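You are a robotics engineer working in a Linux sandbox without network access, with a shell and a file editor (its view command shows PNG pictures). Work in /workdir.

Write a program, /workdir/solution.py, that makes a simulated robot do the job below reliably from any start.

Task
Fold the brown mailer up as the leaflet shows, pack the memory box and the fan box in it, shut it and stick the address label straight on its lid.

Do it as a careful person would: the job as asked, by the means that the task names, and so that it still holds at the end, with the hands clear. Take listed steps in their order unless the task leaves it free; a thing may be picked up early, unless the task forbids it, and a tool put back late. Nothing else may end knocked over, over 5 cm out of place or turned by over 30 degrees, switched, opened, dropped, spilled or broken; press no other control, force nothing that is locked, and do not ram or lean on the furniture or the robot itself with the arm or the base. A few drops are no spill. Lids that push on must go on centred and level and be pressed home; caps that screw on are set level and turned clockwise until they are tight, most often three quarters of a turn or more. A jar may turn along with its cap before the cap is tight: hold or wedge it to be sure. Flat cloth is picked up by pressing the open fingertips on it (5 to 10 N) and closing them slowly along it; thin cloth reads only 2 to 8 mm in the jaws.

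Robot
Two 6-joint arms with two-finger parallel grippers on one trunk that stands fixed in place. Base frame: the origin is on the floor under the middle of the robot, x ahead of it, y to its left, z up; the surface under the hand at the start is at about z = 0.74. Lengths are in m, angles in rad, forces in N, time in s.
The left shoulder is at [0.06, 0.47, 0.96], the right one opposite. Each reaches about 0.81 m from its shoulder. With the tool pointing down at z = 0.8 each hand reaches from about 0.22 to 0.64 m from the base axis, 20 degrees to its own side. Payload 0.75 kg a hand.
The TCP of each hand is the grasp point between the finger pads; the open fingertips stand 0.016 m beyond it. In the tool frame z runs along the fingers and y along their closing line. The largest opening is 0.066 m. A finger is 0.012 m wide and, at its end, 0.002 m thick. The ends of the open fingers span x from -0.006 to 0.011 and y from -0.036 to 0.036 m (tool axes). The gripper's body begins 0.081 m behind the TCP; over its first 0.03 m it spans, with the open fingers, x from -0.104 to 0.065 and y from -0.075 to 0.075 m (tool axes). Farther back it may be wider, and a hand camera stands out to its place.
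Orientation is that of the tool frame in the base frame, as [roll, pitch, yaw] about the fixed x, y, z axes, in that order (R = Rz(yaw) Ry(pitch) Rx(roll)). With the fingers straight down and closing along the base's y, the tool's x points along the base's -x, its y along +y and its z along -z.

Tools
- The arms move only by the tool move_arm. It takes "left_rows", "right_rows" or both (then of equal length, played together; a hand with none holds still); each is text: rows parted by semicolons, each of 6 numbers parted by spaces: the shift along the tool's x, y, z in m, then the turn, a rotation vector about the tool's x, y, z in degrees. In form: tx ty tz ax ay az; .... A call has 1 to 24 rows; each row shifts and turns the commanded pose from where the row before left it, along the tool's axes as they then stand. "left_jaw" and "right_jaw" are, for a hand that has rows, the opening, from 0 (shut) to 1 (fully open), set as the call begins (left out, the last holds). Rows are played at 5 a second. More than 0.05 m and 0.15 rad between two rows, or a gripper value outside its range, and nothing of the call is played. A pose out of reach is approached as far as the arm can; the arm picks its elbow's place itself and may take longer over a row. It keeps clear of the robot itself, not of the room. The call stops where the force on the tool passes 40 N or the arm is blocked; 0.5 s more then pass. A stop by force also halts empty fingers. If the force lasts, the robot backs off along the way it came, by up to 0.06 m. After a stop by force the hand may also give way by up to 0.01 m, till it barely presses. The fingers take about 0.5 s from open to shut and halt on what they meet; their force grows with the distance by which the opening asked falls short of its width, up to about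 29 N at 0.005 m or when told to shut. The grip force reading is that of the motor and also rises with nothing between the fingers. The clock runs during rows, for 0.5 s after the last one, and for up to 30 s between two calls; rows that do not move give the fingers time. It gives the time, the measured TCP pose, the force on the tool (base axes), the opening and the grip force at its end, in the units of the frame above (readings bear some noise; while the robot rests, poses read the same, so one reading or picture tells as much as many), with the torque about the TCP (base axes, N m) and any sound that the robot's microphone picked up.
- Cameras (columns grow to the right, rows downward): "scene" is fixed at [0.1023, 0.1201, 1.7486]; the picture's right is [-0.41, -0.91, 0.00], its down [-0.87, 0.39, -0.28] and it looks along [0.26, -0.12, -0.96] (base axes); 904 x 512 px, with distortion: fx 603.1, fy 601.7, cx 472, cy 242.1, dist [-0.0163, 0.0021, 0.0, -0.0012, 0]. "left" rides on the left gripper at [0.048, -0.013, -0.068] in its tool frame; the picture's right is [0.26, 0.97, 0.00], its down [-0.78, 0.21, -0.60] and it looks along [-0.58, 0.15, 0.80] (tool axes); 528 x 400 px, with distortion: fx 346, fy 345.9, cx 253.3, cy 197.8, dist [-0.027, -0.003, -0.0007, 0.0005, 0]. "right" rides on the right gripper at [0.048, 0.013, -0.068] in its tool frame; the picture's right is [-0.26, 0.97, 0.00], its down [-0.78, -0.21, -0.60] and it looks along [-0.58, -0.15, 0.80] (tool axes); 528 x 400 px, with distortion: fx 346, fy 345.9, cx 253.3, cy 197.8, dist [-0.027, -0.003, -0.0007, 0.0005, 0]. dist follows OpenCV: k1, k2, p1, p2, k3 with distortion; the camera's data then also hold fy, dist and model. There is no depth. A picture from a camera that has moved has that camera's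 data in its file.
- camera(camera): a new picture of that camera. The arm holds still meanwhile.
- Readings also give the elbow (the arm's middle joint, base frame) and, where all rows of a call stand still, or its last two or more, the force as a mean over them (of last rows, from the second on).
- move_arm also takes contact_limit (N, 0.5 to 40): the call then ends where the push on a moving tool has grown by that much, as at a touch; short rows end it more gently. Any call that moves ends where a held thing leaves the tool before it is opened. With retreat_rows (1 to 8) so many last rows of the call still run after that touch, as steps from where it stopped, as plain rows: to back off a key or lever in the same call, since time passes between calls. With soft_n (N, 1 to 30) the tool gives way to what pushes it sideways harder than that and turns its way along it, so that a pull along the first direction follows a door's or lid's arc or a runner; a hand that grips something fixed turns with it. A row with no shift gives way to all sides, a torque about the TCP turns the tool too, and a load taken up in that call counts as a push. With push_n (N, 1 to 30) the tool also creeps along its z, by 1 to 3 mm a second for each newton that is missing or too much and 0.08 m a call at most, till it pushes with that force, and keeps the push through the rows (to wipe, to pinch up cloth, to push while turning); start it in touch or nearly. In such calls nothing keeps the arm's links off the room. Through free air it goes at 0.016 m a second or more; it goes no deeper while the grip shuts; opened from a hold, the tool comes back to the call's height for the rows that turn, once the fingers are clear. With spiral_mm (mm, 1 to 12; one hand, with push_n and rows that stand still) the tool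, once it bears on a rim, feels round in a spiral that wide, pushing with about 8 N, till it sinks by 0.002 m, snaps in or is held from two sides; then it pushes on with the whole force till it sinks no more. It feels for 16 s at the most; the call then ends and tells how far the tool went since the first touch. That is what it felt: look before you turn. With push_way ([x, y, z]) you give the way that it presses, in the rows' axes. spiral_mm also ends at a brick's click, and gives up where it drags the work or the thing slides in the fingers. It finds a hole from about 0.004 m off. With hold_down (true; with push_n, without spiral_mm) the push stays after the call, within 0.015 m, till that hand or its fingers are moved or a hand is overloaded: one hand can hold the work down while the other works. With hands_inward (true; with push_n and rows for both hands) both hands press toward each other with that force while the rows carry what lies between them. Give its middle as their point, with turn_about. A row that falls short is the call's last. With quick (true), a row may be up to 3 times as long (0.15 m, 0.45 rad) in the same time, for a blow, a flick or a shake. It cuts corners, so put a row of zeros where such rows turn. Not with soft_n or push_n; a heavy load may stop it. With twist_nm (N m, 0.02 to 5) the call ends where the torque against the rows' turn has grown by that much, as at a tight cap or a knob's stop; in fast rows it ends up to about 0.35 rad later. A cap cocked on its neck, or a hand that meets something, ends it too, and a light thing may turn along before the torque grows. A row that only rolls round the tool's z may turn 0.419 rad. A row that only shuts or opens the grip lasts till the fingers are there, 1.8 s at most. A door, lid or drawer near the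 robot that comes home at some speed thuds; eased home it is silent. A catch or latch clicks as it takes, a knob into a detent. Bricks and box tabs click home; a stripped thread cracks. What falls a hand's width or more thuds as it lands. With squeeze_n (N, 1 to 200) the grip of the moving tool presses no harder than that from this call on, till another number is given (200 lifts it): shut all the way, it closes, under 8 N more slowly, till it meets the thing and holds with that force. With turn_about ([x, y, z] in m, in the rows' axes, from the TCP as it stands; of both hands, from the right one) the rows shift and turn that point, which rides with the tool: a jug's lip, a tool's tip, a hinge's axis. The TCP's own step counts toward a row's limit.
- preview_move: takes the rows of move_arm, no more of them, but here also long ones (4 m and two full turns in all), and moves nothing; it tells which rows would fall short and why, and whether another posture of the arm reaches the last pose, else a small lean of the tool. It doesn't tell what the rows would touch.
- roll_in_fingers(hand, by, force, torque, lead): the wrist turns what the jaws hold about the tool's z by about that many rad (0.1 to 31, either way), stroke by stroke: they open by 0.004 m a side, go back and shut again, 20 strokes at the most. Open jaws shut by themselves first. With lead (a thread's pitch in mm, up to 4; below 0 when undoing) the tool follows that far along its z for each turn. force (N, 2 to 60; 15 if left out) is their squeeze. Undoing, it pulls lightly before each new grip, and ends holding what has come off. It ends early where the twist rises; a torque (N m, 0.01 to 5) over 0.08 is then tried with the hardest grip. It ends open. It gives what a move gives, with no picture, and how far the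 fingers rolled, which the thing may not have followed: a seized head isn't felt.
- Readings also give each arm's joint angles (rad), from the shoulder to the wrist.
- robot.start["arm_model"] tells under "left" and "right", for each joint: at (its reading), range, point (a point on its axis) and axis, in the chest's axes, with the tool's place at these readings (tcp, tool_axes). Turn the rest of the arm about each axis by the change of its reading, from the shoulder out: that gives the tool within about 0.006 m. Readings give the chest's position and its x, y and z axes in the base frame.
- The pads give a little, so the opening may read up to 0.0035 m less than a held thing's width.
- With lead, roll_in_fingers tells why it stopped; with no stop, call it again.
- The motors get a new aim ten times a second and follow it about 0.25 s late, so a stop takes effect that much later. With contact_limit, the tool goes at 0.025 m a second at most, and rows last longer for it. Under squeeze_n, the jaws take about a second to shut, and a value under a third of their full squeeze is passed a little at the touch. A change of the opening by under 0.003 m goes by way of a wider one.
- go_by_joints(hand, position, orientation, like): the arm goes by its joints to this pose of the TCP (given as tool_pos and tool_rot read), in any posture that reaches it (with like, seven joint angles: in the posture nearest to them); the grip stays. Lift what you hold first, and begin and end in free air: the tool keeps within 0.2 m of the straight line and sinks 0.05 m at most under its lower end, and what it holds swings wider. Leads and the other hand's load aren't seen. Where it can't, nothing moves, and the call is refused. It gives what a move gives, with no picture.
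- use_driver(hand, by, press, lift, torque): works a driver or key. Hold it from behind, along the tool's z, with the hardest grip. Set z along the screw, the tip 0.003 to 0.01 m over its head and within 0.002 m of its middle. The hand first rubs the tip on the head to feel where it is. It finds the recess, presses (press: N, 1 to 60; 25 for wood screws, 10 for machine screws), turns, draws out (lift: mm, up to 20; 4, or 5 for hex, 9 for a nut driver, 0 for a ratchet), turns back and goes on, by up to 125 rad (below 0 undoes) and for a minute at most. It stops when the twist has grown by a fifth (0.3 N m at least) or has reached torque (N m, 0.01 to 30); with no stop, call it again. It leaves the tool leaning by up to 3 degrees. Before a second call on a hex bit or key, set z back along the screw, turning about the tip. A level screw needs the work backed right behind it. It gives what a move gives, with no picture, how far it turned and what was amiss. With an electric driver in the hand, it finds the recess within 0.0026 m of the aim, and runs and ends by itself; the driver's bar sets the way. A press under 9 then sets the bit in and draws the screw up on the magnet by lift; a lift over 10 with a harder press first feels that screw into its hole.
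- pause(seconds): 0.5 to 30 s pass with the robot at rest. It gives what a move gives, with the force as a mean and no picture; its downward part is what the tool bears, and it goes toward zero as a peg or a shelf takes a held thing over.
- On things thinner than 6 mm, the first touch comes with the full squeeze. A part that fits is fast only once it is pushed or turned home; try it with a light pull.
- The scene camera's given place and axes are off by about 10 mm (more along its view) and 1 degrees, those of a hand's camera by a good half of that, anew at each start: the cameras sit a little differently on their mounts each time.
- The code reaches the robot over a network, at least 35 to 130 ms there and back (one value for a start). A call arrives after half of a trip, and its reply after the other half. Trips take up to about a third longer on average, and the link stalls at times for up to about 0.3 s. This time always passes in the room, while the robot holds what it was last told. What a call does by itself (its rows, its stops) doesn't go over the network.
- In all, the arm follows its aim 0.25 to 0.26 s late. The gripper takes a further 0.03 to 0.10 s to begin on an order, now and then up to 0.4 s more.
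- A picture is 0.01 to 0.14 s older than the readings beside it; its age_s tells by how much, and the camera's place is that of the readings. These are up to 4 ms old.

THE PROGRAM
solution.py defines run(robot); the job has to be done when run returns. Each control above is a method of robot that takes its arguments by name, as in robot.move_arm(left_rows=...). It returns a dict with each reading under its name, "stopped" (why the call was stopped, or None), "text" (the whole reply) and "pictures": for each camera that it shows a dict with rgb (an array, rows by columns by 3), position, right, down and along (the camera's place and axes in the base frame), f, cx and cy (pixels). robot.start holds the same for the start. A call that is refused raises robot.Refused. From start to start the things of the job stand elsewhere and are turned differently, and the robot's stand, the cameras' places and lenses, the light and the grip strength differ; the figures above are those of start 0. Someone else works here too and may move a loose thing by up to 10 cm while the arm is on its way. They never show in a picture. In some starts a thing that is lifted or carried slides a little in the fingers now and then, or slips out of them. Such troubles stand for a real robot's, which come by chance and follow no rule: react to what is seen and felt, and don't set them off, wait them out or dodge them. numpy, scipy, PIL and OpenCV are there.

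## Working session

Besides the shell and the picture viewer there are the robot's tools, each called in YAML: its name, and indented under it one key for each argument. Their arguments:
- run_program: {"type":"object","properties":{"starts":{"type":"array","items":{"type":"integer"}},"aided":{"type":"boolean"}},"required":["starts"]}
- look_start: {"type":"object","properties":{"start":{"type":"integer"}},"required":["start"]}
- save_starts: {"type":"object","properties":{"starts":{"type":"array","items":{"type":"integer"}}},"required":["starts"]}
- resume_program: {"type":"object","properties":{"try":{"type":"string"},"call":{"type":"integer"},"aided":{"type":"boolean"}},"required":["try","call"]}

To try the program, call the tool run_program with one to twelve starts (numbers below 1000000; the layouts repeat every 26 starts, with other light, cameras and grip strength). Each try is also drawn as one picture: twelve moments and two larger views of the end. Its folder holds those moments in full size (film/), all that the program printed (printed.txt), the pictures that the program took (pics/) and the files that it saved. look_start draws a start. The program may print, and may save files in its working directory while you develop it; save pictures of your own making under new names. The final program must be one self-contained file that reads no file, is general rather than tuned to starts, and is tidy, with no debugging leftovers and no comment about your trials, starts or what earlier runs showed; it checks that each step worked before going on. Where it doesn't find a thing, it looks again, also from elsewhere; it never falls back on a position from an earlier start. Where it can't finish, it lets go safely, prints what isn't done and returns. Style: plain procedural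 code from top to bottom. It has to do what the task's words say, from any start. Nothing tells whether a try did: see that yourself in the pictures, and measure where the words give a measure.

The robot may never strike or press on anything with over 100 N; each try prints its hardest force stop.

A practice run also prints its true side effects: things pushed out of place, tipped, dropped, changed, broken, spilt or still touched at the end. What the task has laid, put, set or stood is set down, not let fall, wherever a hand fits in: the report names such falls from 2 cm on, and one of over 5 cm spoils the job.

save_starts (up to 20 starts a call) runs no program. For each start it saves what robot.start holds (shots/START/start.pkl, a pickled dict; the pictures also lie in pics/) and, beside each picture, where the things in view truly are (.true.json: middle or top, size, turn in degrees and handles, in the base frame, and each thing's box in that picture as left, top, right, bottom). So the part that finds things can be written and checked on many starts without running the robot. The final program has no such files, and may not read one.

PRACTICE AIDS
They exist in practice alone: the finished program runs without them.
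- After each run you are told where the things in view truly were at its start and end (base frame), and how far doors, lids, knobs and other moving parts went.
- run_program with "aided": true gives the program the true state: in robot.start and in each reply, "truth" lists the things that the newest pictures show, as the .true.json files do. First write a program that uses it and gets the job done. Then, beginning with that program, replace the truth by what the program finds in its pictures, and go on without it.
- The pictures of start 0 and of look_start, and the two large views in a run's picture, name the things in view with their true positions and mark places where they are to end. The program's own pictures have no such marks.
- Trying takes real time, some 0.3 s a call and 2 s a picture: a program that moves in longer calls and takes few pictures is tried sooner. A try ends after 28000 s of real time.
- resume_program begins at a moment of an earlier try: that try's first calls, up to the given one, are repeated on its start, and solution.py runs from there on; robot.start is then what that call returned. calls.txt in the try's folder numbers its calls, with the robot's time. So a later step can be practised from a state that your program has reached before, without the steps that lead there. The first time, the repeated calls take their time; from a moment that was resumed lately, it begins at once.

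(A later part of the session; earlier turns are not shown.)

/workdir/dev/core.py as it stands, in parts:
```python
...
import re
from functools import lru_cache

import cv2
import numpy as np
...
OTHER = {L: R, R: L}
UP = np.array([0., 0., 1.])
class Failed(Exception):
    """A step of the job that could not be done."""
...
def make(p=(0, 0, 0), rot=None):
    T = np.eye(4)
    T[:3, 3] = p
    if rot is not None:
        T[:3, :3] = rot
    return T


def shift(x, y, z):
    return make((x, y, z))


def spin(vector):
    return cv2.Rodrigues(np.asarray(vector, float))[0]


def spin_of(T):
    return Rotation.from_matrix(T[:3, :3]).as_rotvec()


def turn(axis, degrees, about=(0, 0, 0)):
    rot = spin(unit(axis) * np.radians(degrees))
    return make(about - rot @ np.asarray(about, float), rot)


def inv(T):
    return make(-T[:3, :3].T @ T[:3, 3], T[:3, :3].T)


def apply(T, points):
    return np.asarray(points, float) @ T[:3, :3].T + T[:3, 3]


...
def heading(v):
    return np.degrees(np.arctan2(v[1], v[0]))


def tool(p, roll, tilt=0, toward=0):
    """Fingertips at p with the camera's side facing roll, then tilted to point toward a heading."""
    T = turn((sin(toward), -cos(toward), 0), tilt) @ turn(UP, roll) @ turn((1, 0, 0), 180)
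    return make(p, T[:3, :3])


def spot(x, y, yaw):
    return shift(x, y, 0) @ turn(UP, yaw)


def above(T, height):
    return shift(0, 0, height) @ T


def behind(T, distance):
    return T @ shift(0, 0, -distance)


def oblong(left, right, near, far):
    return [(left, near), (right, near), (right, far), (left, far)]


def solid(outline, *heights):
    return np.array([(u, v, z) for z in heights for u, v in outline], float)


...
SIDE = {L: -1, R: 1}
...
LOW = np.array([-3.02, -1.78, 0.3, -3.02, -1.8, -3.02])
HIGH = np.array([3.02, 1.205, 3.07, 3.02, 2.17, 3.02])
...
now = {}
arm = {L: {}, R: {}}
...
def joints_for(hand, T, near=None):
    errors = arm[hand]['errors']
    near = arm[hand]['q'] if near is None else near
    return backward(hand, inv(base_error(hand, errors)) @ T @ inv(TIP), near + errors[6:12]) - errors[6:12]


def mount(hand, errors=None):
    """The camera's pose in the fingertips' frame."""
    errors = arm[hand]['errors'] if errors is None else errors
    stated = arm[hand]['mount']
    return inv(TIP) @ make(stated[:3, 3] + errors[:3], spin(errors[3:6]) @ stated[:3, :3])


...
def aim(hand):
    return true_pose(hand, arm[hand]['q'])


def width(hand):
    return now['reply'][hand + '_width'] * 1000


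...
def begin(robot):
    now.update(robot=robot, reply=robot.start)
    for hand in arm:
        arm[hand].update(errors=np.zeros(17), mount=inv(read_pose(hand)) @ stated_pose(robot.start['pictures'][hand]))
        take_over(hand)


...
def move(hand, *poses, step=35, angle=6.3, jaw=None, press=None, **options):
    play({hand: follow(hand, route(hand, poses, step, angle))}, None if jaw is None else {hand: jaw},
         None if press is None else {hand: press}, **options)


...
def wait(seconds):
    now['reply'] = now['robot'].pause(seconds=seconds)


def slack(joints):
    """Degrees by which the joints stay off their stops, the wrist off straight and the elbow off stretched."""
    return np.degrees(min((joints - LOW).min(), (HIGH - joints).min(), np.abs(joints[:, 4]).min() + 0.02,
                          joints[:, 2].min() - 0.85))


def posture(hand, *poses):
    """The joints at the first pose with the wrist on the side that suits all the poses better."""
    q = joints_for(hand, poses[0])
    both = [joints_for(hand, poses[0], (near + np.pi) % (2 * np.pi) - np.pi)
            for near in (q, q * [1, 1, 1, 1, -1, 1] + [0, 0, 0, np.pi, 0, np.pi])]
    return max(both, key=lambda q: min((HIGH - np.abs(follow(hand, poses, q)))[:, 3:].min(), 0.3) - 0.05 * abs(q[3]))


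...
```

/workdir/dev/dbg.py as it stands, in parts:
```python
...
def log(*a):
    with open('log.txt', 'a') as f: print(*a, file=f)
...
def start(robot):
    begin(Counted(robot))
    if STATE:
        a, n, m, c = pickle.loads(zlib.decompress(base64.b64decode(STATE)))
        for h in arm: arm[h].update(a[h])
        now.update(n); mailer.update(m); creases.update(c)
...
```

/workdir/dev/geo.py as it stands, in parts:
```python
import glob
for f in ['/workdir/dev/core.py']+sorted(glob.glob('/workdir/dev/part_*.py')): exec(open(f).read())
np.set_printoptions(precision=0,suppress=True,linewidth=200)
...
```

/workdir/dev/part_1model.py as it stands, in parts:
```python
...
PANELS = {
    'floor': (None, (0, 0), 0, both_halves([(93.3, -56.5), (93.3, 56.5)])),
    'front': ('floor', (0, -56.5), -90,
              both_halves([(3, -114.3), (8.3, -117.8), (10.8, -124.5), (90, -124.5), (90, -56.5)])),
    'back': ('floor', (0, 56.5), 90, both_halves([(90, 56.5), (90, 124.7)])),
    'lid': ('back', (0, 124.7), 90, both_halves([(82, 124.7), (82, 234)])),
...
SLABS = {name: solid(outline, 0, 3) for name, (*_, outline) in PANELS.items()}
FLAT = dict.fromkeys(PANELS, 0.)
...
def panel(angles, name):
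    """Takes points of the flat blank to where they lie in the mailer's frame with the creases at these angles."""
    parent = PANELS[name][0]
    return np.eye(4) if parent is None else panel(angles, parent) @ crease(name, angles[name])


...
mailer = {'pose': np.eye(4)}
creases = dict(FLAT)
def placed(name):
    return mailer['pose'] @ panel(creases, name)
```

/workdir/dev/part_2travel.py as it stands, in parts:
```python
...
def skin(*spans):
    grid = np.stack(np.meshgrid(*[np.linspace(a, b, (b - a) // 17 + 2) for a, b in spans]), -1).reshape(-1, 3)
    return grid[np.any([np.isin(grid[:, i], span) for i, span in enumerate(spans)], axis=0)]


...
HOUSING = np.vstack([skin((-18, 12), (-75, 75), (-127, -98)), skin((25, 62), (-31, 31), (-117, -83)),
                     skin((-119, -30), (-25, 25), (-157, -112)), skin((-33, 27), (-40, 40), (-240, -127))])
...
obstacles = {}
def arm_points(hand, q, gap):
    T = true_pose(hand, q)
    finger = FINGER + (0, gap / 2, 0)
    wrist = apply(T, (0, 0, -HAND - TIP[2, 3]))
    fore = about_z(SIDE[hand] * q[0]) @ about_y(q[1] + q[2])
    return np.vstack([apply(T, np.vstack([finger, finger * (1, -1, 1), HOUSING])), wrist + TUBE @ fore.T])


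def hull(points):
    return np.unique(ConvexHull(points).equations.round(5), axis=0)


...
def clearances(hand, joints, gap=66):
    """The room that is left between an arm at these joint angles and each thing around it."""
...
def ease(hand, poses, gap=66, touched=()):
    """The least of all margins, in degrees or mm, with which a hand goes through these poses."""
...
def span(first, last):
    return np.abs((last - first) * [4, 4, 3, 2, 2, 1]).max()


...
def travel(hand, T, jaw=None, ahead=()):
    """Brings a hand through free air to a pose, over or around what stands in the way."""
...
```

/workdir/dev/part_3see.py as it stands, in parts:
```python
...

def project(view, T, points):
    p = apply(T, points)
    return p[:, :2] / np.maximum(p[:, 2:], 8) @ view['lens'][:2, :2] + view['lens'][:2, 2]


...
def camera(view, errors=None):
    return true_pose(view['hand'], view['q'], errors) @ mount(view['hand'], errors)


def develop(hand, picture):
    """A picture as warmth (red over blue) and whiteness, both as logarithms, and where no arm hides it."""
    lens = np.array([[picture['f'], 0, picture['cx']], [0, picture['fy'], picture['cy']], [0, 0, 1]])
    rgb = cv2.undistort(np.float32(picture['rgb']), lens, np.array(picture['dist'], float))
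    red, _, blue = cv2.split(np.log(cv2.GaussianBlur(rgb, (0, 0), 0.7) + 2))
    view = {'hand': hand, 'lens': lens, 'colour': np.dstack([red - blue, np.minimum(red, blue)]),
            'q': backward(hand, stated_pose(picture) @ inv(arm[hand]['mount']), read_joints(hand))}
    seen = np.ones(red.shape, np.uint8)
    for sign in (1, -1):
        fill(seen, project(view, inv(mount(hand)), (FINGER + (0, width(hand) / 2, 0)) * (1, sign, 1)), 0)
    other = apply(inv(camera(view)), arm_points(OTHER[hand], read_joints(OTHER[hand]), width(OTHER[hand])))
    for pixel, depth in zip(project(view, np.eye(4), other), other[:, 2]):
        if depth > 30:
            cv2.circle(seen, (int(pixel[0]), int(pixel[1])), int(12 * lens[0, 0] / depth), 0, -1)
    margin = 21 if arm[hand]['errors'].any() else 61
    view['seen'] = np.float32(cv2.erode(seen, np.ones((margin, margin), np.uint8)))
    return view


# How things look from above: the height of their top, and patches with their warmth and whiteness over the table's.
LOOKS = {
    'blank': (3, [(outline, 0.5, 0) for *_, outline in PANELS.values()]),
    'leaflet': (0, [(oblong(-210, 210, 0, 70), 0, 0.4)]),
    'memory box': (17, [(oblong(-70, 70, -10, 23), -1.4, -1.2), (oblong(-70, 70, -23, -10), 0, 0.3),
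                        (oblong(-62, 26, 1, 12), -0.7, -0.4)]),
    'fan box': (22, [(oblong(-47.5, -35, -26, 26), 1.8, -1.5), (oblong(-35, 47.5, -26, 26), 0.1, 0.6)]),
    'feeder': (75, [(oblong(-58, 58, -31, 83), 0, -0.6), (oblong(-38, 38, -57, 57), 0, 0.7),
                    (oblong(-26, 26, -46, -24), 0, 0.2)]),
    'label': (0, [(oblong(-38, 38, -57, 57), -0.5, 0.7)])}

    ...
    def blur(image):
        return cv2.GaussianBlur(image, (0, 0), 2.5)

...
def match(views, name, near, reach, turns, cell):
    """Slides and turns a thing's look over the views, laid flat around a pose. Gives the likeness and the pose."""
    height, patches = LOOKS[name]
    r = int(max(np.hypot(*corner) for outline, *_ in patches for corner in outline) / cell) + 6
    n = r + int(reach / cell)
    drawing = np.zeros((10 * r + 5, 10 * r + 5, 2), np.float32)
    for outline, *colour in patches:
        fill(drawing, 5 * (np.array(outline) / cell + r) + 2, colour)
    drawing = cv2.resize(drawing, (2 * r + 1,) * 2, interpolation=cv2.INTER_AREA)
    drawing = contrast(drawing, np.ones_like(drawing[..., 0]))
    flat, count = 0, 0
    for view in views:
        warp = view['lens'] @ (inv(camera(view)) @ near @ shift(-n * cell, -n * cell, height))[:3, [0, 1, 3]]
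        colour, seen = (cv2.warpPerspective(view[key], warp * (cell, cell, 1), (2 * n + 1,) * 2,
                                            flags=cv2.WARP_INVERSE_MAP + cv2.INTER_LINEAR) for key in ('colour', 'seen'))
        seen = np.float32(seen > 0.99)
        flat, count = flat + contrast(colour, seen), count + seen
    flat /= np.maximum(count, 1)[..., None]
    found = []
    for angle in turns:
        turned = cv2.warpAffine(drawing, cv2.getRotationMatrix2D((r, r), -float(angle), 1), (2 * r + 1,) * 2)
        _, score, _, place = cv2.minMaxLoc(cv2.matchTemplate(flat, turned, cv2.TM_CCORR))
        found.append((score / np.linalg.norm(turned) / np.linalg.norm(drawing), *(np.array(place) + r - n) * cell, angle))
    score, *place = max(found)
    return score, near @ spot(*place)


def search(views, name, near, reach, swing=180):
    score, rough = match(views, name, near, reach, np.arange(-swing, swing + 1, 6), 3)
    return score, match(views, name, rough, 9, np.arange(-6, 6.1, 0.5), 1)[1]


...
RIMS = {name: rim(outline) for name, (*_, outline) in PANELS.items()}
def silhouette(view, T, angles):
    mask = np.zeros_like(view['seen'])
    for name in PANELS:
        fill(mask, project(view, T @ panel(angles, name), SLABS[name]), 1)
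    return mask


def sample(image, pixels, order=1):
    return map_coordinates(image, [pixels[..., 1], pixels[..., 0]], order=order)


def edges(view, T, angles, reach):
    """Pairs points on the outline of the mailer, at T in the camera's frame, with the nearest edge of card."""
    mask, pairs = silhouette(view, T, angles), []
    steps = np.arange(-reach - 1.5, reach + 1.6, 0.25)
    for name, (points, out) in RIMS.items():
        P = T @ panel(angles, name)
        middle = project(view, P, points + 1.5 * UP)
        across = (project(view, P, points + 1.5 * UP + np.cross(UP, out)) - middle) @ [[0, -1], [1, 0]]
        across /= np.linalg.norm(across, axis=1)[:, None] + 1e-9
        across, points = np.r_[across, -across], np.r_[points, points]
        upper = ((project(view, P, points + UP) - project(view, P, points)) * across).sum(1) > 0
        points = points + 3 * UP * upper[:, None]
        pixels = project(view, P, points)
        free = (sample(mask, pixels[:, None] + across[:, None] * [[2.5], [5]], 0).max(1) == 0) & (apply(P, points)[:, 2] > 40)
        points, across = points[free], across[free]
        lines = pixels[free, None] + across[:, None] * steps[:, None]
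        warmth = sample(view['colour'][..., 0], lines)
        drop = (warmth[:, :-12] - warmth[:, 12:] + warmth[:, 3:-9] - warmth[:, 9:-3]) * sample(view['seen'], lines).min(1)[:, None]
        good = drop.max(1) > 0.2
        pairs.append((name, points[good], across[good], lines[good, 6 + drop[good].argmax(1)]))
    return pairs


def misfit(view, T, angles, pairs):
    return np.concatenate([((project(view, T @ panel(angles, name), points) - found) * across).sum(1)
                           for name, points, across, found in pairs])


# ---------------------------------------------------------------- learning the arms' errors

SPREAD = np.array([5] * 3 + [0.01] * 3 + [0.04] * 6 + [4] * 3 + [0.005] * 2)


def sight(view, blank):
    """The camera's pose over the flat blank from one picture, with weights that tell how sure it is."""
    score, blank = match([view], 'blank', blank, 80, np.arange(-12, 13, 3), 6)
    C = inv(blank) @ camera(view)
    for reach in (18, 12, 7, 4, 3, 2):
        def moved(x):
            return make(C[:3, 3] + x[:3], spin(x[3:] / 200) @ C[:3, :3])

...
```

```bash
cd /workdir; python3 - <<'E'
s=open('dev/part_3see.py').read()
a=s.index("def edges(")
s=s[:a]+'''def edges(view, T, angles, reach):
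    """Pairs points on the outline of the mailer, at T in the camera's frame, with the strongest edge of card nearby."""
    mask, pairs = silhouette(view, T, angles), []
    steps = np.arange(-reach - 1.5, reach + 1.6, 0.25)
    view['sought'] = 0
    for name, (points, out) in RIMS.items():
        P = T @ panel(angles, name)
        across = (project(view, P, points + np.cross(UP, out)) - project(view, P, points)) @ [[0, -1], [1, 0]]
        across /= np.linalg.norm(across, axis=1)[:, None] + 1e-9
        across, points = np.r_[across, -across], np.r_[points, points]
        upper = ((project(view, P, points + UP) - project(view, P, points)) * across).sum(1) > 0
        points = points + 3 * UP * upper[:, None]
        pixels = project(view, P, points)[:, None]
        free = ((sample(mask, pixels + across[:, None] * [[2.5], [5]], 0).max(1) == 0)
                & (sample(view['seen'], pixels + across[:, None] * steps[[0, -1], None], 0).min(1) > 0))
        points, across = points[free], across[free]
        lines = pixels[free] + across[:, None] * steps[:, None]
        warmth = sample(view['colour'][..., 0], lines)
        drop = warmth[:, :-12] - warmth[:, 12:] + warmth[:, 3:-9] - warmth[:, 9:-3]
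        good = drop.max(1) > 0.2
        pairs.append((name, points[good], across[good], lines[good, 6 + drop[good].argmax(1)]))
        view['sought'] += len(points)
    return pairs


def misfit(view, T, angles, pairs):
    return np.concatenate([((project(view, T @ panel(angles, name), points) - found) * across).sum(1)
                           for name, points, across, found in pairs])


# ---------------------------------------------------------------- choosing where to look from

dice = np.random.default_rng(0)


def gaze(hand, target, distance, roll, tilt, toward):
    """The hand's pose that shows the target in the part of the picture that the fingers leave free."""
    C = behind(tool(target, roll, tilt, toward), distance)
    return C @ turn((1, 0, 0), -8) @ turn((0, 1, 0), 3 * SIDE[hand]) @ inv(mount(hand))


def in_sight(hand, T, points):
    p = apply(inv(T @ mount(hand)), points)
    x, y = (p[:, :2] / np.maximum(p[:, 2:], 1)).T
    return np.mean((np.abs(x) < 0.7) & (np.abs(y) < 0.54) & ((y < -0.22 - 0.25 * SIDE[hand] * x) | (np.abs(x) < 0.27)))


def viewpoints(hand, points, distances, tilt, count):
    """Poses in free air, with their joint angles, from which most of the points can be seen."""
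    target, found = (points.min(0) + points.max(0)) / 2, []
    for _ in range(6000):
        T = gaze(hand, target, dice.uniform(*distances), dice.uniform(0, 360), tilt * dice.random() ** 0.6,
                 dice.uniform(0, 360))
        q = joints_for(hand, T, np.array([0, 0, 1.4, 0, 1.4, 0]))
        if slack(q[None]) > 10 and q[4] > 0.3 and T[2, 3] > 120:
            found.append((in_sight(hand, T, points) + 0.2 * dice.random(), T, q))
            if len(found) == 4 * count:
                break
    found.sort(key=lambda entry: -entry[0])
    return list(islice(((T, q) for _, T, q in found if min(clearances(hand, [q]).values()) > 30), count))


def picture(hand):
    wait(0.5)
    return develop(hand, now['robot'].camera(camera=hand)['pictures'][hand])


def view_from(hand, T):
    travel(hand, T, 66)
    return picture(hand)


def view_of(hand, points, distances, tilt):
    for lean in (0, 15, 30, 45):
        options = viewpoints(hand, points, np.add(distances, (0, 2 * lean)), tilt + lean, 10)
        if options:
            return view_from(hand, min(options, key=lambda option: span(option[1], arm[hand]['q']))[0])
    raise Failed('the %s hand finds no place to look from' % hand)


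# ---------------------------------------------------------------- following the mailer

def shrunk(view):
    """A view at a third of its size, with how much each pixel speaks for card."""
    card = np.clip((0.22 - np.abs(view['colour'][..., 0] - mailer['warmth'])) / 0.08, -1, 1) * view['seen']
    small = {key: cv2.blur(image, (3, 3))[::3, ::3].copy() for key, image in (('card', card), ('seen', view['seen']))}
    return dict(small, lens=view['lens'] / [[3], [3], [1]], inverse=inv(camera(view)))


def state_of(x):
    return mailer['pose'] @ spot(*x[:3]), {name: creases[name] + change for name, change in zip(PANELS, x[3:])}


def changes(loose):
    return np.eye(3 + len(PANELS))[[0, 1, 2] + [3 + list(PANELS).index(name) for name in loose]] * np.r_[
        1, 1, 0.5, np.full(len(PANELS), 1.5)]


def rough_fit(views, loose, starts):
    """The change of the mailer's place and loose creases with which it covers the most card in the views."""
    views, moves = [shrunk(view) for view in views], changes(loose)

    @lru_cache(maxsize=None)
    def overlap(*x):
        M, angles = state_of(x)
        return sum(np.vdot(silhouette(view, view['inverse'] @ M, angles), view['card'])
                   for view in views) - 0.3 * np.abs(x[3:]).sum()

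    def best(options):
        return max(options, key=lambda x: overlap(*x))

    def scan(x):
        for change in moves[3:]:
            x = best(x + change * k for k in range(-96, 97, 6))
        return x

    def climb(x):
        for step in (24, 12, 6, 3):
            for _ in range(8):
                last = x
                for change in step * moves:
                    x = best([x, x + change, x - change])
                if x is last:
                    break
        return x

    return climb(scan(best([climb(scan(starts[0])), *map(climb, starts)])))


def track(views, loose, far=False):
    """Fits the mailer to the views; gives the share of its outline that agrees with them, its pose and its angles."""
    starts = [np.zeros(3 + len(PANELS))]
    starts += [np.r_[dice.uniform(-90, 90, 2), yaw, np.zeros(len(PANELS))] for yaw in range(-180, 180, 30) if far]
    x = rough_fit(views, loose, starts)
    spread = np.r_[300, 300, 300, [25 if name in loose else 1.5 for name in PANELS]]
    first, inverses = x, [inv(camera(view)) for view in views]
    for reach in (9, 5, 3, 2):
        def residuals(x):
            M, angles = state_of(x)
            return np.concatenate([misfit(view, C @ M, angles, found) for view, C, found in zip(views, inverses, pairs)])

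        M, angles = state_of(x)
        pairs = [edges(view, C @ M, angles, reach) for view, C in zip(views, inverses)]
        x = least_squares(lambda x: np.r_[residuals(x), (x - first) / spread], x, loss='soft_l1', f_scale=reach / 6,
                          max_nfev=5).x
    return np.sum(np.abs(residuals(x)) < 1.5) / (30 + sum(view['sought'] for view in views)), *state_of(x)


def telling_views(loose):
    """Two poses, well apart, from which changes of the mailer's place and loose creases alter its outline most."""
    points = np.vstack([apply(placed(name), SLABS[name]) for name in PANELS])
    distance = 150 + 0.45 * np.linalg.norm(np.ptp(points, axis=0))
    options, gains, rays = viewpoints(L, points, (distance - 80, distance + 20), 45, 30), [], []
    if len(options) < 2:
        raise Failed('there is no place to look at the mailer from')
    for T, _ in options:
        masks = [silhouette(mailer['frame'], inv(T @ mount(L)) @ M, angles) * mailer['frame']['seen']
                 for M, angles in map(state_of, [np.zeros(3 + len(PANELS)), *(6 * changes(loose))])]
        gains.append(np.array([np.abs(mask - masks[0]).sum() for mask in masks[1:]]))
        rays.append((T @ mount(L))[:3, 2])

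    def worth(pair):
        i, j = pair
        way = span(arm[L]['q'], options[i][1]) + span(options[i][1], options[j][1])
        return np.log(gains[i] + gains[j] + 8).sum() + 3 * min(np.linalg.norm(rays[i] - rays[j]), 0.7) - 0.12 * way

    return [options[i][0] for i in max(permutations(range(len(options)), 2), key=worth)]


def look(*loose):
    """Brings the mailer's pose and creases up to date; the loose ones may be anywhere."""
    for attempt, enough in enumerate((0.6, 0.55, 0.45, 0.35)):
        agreement, pose, angles = track([view_from(L, T) for T in telling_views(loose)], loose, attempt > 0)
        if agreement > enough:
            mailer['pose'] = pose
            creases.update(angles)
            return
        loose = list(dict.fromkeys([*loose, 'back', 'front', 'left outer', 'right outer']))
    raise Failed('the mailer is not seen')
'''
s=s.replace("def project(view","def project(view",1)
open('dev/part_3see.py','w').write(s)
s=open('dev/core.py').read(); s=s.replace("import lru_cache\n","import lru_cache\nfrom itertools import islice, permutations\n")
s=s.replace("arm[hand].update(errors=np.zeros(17), mount=","arm[hand].update(errors=np.zeros(17), load=np.zeros((0, 3)),\n                         mount=")
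open('dev/core.py','w').write(s)
s=open('dev/part_2travel.py').read()
s=s.replace("finger * (1, -1, 1), HOUSING]","finger * (1, -1, 1), HOUSING, arm[hand]['load']]")
s+='''

PARKED = {L: tool((320, 500, 230), 180), R: tool((310, -360, 200), 200)}


def park(hand):
    if span(arm[hand]['q'], posture(hand, PARKED[hand])) > 0.2:
        travel(hand, PARKED[hand])


def back_off(hand):
    """Lets go, and draws the fingers back as far as the arm allows."""
    arm[hand]['load'] = np.zeros((0, 3))
    for _ in range(2):
        with suppress(Failed):
            arm[hand]['q'] = np.clip(arm[hand]['q'], LOW + 0.02, HIGH - 0.02)
            move(hand, aim(hand), aim(hand), jaw=width(hand) + 18, press=0 * UP, squeeze_n=200)
            ways = [above(behind(aim(hand), back), up) for back, up in ((70, 10), (40, 30), (10, 50))]
            move(hand, max(ways, key=lambda T: min(ease(hand, [T], 66, PANELS), 3)), step=12)
            return
'''
open('dev/part_2travel.py','w').write(s)
s=open('dev/core.py').read(); s=s.replace("from functools","from contextlib import suppress\nfrom functools"); open('dev/core.py','w').write(s)
E
cat > dev/part_4find.py <<'E'


# ---------------------------------------------------------------- learning the arms' errors on the flat blank

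SPREAD = np.array([5] * 3 + [0.01] * 3 + [0.04] * 6 + [4] * 3 + [0.005] * 2)


def sight(view):
    """Finds the camera's pose over the blank from one picture, with weights that tell how sure it is."""
    def moved(x):
        return make(C[:3, 3] + x[:3], spin(x[3:] / 200) @ C[:3, :3])

    C = inv(match([view], 'blank', mailer['pose'], 90, np.arange(-12, 13, 3), 6)[1]) @ camera(view)
    for reach in (20, 16, 12, 7, 4, 3, 2):
        pairs = edges(view, inv(C), FLAT, reach)
        fit = least_squares(lambda x: np.r_[misfit(view, inv(moved(x)), FLAT, pairs), x * reach / 90], np.zeros(6),
                            loss='soft_l1', f_scale=reach / 8, max_nfev=12)
        C = moved(fit.x)
    doubt = 4 * np.linalg.inv(fit.jac.T @ fit.jac) + 0.04 * np.eye(6)
    view.update(over=C, weights=np.linalg.cholesky(np.linalg.inv(doubt)).T)
    log('  sight', np.sum(np.abs(fit.fun) < 1), view['sought'])
    return np.sum(np.abs(fit.fun) < 1) > max(70, 0.6 * view['sought'])


def fit_errors(views):
    """Takes on the arms' errors and the blank's pose that agree best with the sightings; tells how far each is off."""
    def residuals(x):
        errors, M = {L: x[3:20] * SPREAD, R: x[20:] * SPREAD}, inv(mailer['pose'] @ spot(*x[:3]))
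        parts = [x[:3] / 200, x[3:]]
        for view in views:
            C = M @ camera(view, errors[view['hand']])
            parts.append(view['weights'] @ np.r_[(C - view['over'])[:3, 3], 200 * spin_of(C @ inv(view['over']))])
        return np.concatenate(parts)

    fit = least_squares(residuals, np.r_[0, 0, 0, arm[L]['errors'] / SPREAD, arm[R]['errors'] / SPREAD], max_nfev=12)
    arm[L]['errors'], arm[R]['errors'] = fit.x[3:20] * SPREAD, fit.x[20:] * SPREAD
    mailer['pose'] = mailer['pose'] @ spot(*fit.x[:3])
    return np.linalg.norm(fit.fun[37:].reshape(-1, 6), axis=1)


def varied_views(hand, count):
    """Poses that show much of the blank, with the joints as unlike as can be; the steepest view comes first."""
    options = viewpoints(hand, apply(mailer['pose'], np.vstack(list(SLABS.values()))), (330, 600), 52, 90)
    if not options:
        raise Failed('the %s hand finds no place to look at the blank from' % hand)
    joints = np.array([q for _, q in options]) * (2, 2, 2, 1.5, 1.5, 0.7)
    chosen = [np.argmin([(T @ mount(hand))[2, 2] for T, _ in options])]
    while len(chosen) < count:
        chosen.append(np.linalg.norm(joints[:, None] - joints[chosen], axis=2).min(1).argmax())
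    return [options[i][0] for i in chosen[:1] + sorted(chosen[1:], key=lambda i: joints[i, 5])]


def area(x, y, half):
    return solid([(x + a, y + b) for a in np.linspace(-half, half, 5) for b in np.linspace(-half, half, 5)], 0)


def find_blank():
    views = []
    for x, y in ((430, 320), (430, 200), (430, 450), (540, 320), (330, 320), (430, 60)):
        views.append(view_of(L, area(x, y, 260), (470, 540), 15))
        for chosen in (views[-1:], views):
            mailer['pose'] = match(chosen, 'blank', spot(420, 300, 0), 300, np.arange(0, 360, 4), 8)[1]
            if sight(views[-1]):
                fit_errors(views[-1:])
                return
    raise Failed('the blank is not seen')


def calibrate():
    for _ in range(3):
        park(R)
        find_blank()
        views = []
        for hand in (L, R):
            park(OTHER[hand])
            for T in varied_views(hand, 10):
                view = view_from(hand, T)
                if sight(view):
                    views.append(view)
                    if sum(view['hand'] == hand for view in views) < 3:
                        fit_errors(views)
        while min(sum(view['hand'] == hand for view in views) for hand in arm) >= 7:
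            off = fit_errors(views)
            log('  off', off)
            if off.max() < 7:
                inside = silhouette(views[0], inv(views[0]['over']), FLAT) * views[0]['seen'] > 0
                mailer['warmth'] = np.median(views[0]['colour'][inside, 0])
                mailer['frame'] = shrunk(views[3])
                return
            views.pop(off.argmax())
    raise Failed('the pictures of the blank do not agree')


# ---------------------------------------------------------------- finding the other things

BOXES = ('memory box', 'fan box')
SHAPES = {'memory box': skin((-70, 70), (-23, 23), (0, 17)),
          'fan box': skin((-48, 48), (-26, 26), (0, 22)),
          'feeder': skin((-60, 60), (-33, 85), (0, 75)),
          'leaflet': np.r_[solid(oblong(-210, 210, 0, 195), 0), solid(oblong(-210, 210, 130, 195), 265)]}
things = {}


def note(name, pose):
    things[name] = pose
    obstacles[name] = hull(apply(pose, SHAPES[name]))


def survey(*names):
    """Looks over the table beside the mailer until all these things are found."""
    names = list(names)
    for places in ([(R, 440, 40), (R, 430, -120), (R, 410, -290)], [(L, 440, 100), (L, 430, 260), (L, 400, 450)],
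                   [(R, 330, 0), (R, 520, -100), (R, 330, -220), (R, 480, -380)]):
        park(OTHER[places[0][0]])
        views = [view_of(hand, area(x, y, 170), (380, 450), 15) for hand, x, y in places]
        for name in names[:]:
            score, pose = search(views, name, spot(440, places[1][2], -90), 360, 18 if name == 'leaflet' else 180)
            seen_thing(name, score, pose, views)
            if score > LOOKS[name][1]:
                note(name, pose)
                names.remove(name)
        if not names:
            return
    raise Failed('not found: ' + ', '.join(names))


def locate(hand, name):
    """Looks straight down on a thing; tells whether it still lies where it was thought to."""
    view = view_of(hand, apply(things[name], 1.3 * SHAPES[name]), (230, 280), 8)
    score, pose = search([view], name, things[name], 40, 30)
    seen_thing(name, score, pose, [view])
    if score > LOOKS[name][1]:
        pose, before = pose, things[name]
        note(name, pose)
        return np.linalg.norm((pose - before)[:3, 3]) < 25
    survey(name)
    return False


def find_things():
    survey(*SHAPES)
    corners = [apply(things[name], SHAPES[name]) for name in SHAPES] + [apply(placed(name), SLABS[name]) for name in PANELS]
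    things['table'] = hull(solid(np.vstack(corners)[:, :2], -500, 500))
E
python3 - <<'E'
s=open('/workdir/dev/part_3see.py').read()
for k,v in (("'blank': (3,",0),("'leaflet': (0,",.3),("'memory box': (17,",.5),("'fan box': (22,",.5),("'feeder': (75,",.45),("'label': (0,",.4)): s=s.replace(k,k+' %g,'%v)
s=s.replace("height, patches = LOOKS","height, _, patches = LOOKS").replace("the height of their top, and patches with their warmth and whiteness over the table's.","the height of their top, the likeness that counts as finding them,\n# and patches with their warmth and whiteness over those of the table.")
s=s.replace("""    margin = 21 if arm[hand]['errors'].any() else 61
    view['seen'] = np.float32(cv2.erode(seen, np.ones((margin, margin), np.uint8)))""","""    margin = 21 if 'warmth' in mailer else 41
    view['seen'] = np.float32(cv2.erode(seen, np.ones((margin, margin), np.uint8)))""")
open('/workdir/dev/part_3see.py','w').write(s)
s=open('/workdir/dev/part_4find.py').read(); s=s.replace("pose, before = pose, things[name]","before = things[name]"); open('/workdir/dev/part_4find.py','w').write(s)
E
cat > /tmp/t.py <<'E'
exec(open('/workdir/dev/layouts.py').read().split("if __name__")[0])
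import time,types
for s in range(26):
    st=pickle.load(open(f'shots/{s}/start.pkl','rb')); begin(types.SimpleNamespace(start=st)); v=develop(R,st['pictures'][R]); T=things(s); o=[]; t0=time.time()
    for n,tn in (('memory box',)*2,('fan box',)*2,('feeder','address label'),('leaflet','mailer leaflet')):
        sc,P=search([v],n,spot(440,-100,-90),360,18 if n=='leaflet' else 180); t=T.get(tn)
        if t:
            B=spot(t['centre'][0]*1000,t['centre'][1]*1000,t['yaw'])@shift(0,-96*(n=='leaflet'),0); D=inv(B)@P; vis=sample(v['seen'],project(v,inv(camera(v))@B,SHAPES[n])).mean()
            o.append('%.2f vis %.1f %4d %4d %4d'%(sc,vis,*D[:2,3],heading(D[:,0])))
        else: o.append('%.2f'%sc)
    print('%2d'%s,' | '.join(o),apply(P,(-210,0,0))[:2],'%.1fs'%(time.time()-t0))
E
python3 /tmp/t.py
```

```text
 0 0.44 vis 0.6   17   -4    2 | 0.61 vis 0.7    8   19    0 | 0.31 vis 0.7   -5   -9    3 | 0.21 [534. 245.] 1.5s
 1 0.21 vis 0.6  -43   -3    1 | 0.81 vis 1.0  -37   14    3 | 0.29 vis 0.6   -4  -29 -177 | 0.24 vis 0.1    4 -178   -8 [353.  37.] 1.5s
 2 0.19 vis 0.0 -222 -243 -140 | 0.62 vis 1.0  -11    0    5 | 0.25 vis 0.4 -114  165  172 | 0.30 [295. 315.] 1.5s
 3 0.65 vis 1.0  -48   23   -2 | 0.63 vis 1.0  -49   14   -2 | 0.28 vis 0.6 -178  203  146 | 0.34 [276. -48.] 1.5s
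 4 0.67 vis 0.7   17   -3   -6 | 0.40 vis 0.2  183   47  158 | 0.30 vis 0.6 -111   19   72 | 0.26 vis 0.1  286 -244  -20 [ 373. -175.] 1.5s
 5 0.63 vis 0.8    1   12   -3 | 0.84 vis 1.0   10   10   -3 | 0.23 vis 0.4 -145   19   84 | 0.25 vis 0.0 -125    3   -2 [500. 174.] 1.5s
 6 0.25 vis 0.6   -1    9    7 | 0.43 vis 0.4    3  -12    5 | 0.35 vis 0.6  -20   14    5 | 0.35 vis 0.1  133   41    7 [605. -77.] 1.5s
 7 0.45 vis 0.5    8    8   -3 | 0.78 vis 0.7   -2    3   -2 | 0.26 vis 0.6    9   -3   -3 | 0.32 [622. 193.] 1.5s
 8 0.37 vis 0.4   11  -31    1 | 0.39 vis 1.0  251 -271   31 | 0.23 vis 0.5 -189  263  157 | 0.24 [521. 193.] 1.4s
 9 0.70 vis 1.0  -22  -13    1 | 0.48 vis 0.8  -19   -6    2 | 0.33 vis 0.4 -132  187  146 | 0.28 [476. 124.] 1.4s
10 0.41 vis 0.8    2    0   -4 | 0.80 vis 0.9    7    5   -3 | 0.23 vis 0.2  -96   91  159 | 0.27 [408. 322.] 1.4s
11 0.38 vis 0.6  -33   10   -4 | 0.34 vis 0.8  220  -81 -176 | 0.28 vis 0.5  -19  -20   86 | 0.26 [517. 242.] 1.4s
12 0.42 vis 0.6   10   -8    0 | 0.78 vis 1.0  -12    5    0 | 0.41 vis 0.7   -9  -14    0 | 0.33 [516. 107.] 1.4s
13 0.56 vis 0.7    4    0    0 | 0.79 vis 0.9    3    4    0 | 0.26 vis 0.1  -78  235  -50 | 0.23 vis 0.0  127 -207   -2 [343.  -2.] 1.4s
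14 0.67 vis 0.9    6    4   -1 | 0.77 vis 0.8   -3   -7   -1 | 0.24 vis 0.5 -145    7  -90 | 0.23 [394.  12.] 1.4s
15 0.43 vis 0.5    6    2    1 | 0.71 vis 0.6    0   -2    0 | 0.26 vis 0.1 -266  174  157 | 0.28 vis 0.1  -75  311    0 [817. 118.] 1.4s
16 0.45 vis 1.0   35   23   -1 | 0.85 vis 1.0   26   12    0 | 0.23 vis 0.5    5  -18   92 | 0.24 [425.  33.] 1.4s
17 0.45 vis 0.5   -1  -17   -2 | 0.80 vis 0.8   -1   14   -2 | 0.22 vis 0.5  -99  154  156 | 0.25 vis 0.0  -72   -3   -1 [553. 152.] 1.5s
18 0.32 vis 0.4   -8    9    0 | 0.83 vis 1.0   10   -5    0 | 0.21 vis 0.4 -154  262  -16 | 0.27 vis 0.0  105  295   -2 [779. -33.] 1.5s
19 0.70 vis 0.9   -9    8   -3 | 0.84 vis 1.0   24    2   -5 | 0.24 vis 0.3  -32  -46  -94 | 0.28 [539. 139.] 1.5s
20 0.82 vis 1.0  -10    0    0 | 0.84 vis 1.0    0    8    0 | 0.26 vis 0.5  -12 -111  -79 | 0.34 [349. 244.] 1.4s
21 0.52 vis 0.7   -5    0    0 | 0.80 vis 1.0   -4   -2   -1 | 0.22 vis 0.2 -101  204  152 | 0.29 vis 0.1  -91    7   -1 [526. 276.] 1.5s
22 0.65 vis 0.6    5    8   -3 | 0.36 vis 0.5  490   31   81 | 0.27 vis 0.5  -26  286   41 | 0.24 [ 298. -128.] 1.5s
23 0.76 vis 1.0   11   19   -3 | 0.73 vis 0.9    0  -16   -2 | 0.30 vis 0.5  -68  293   57 | 0.32 [560.  49.] 1.5s
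24 0.48 vis 0.6    7   15   -3 | 0.68 vis 0.8   19   19   -3 | 0.36 vis 0.8    6  -19   -2 | 0.23 [ 431. -170.] 1.5s
25 0.56 vis 1.0    8    3    1 | 0.81 vis 1.0    6   -4    1 | 0.38 vis 0.6   -5   -2    0 | 0.36 [551.  56.] 1.6s
```

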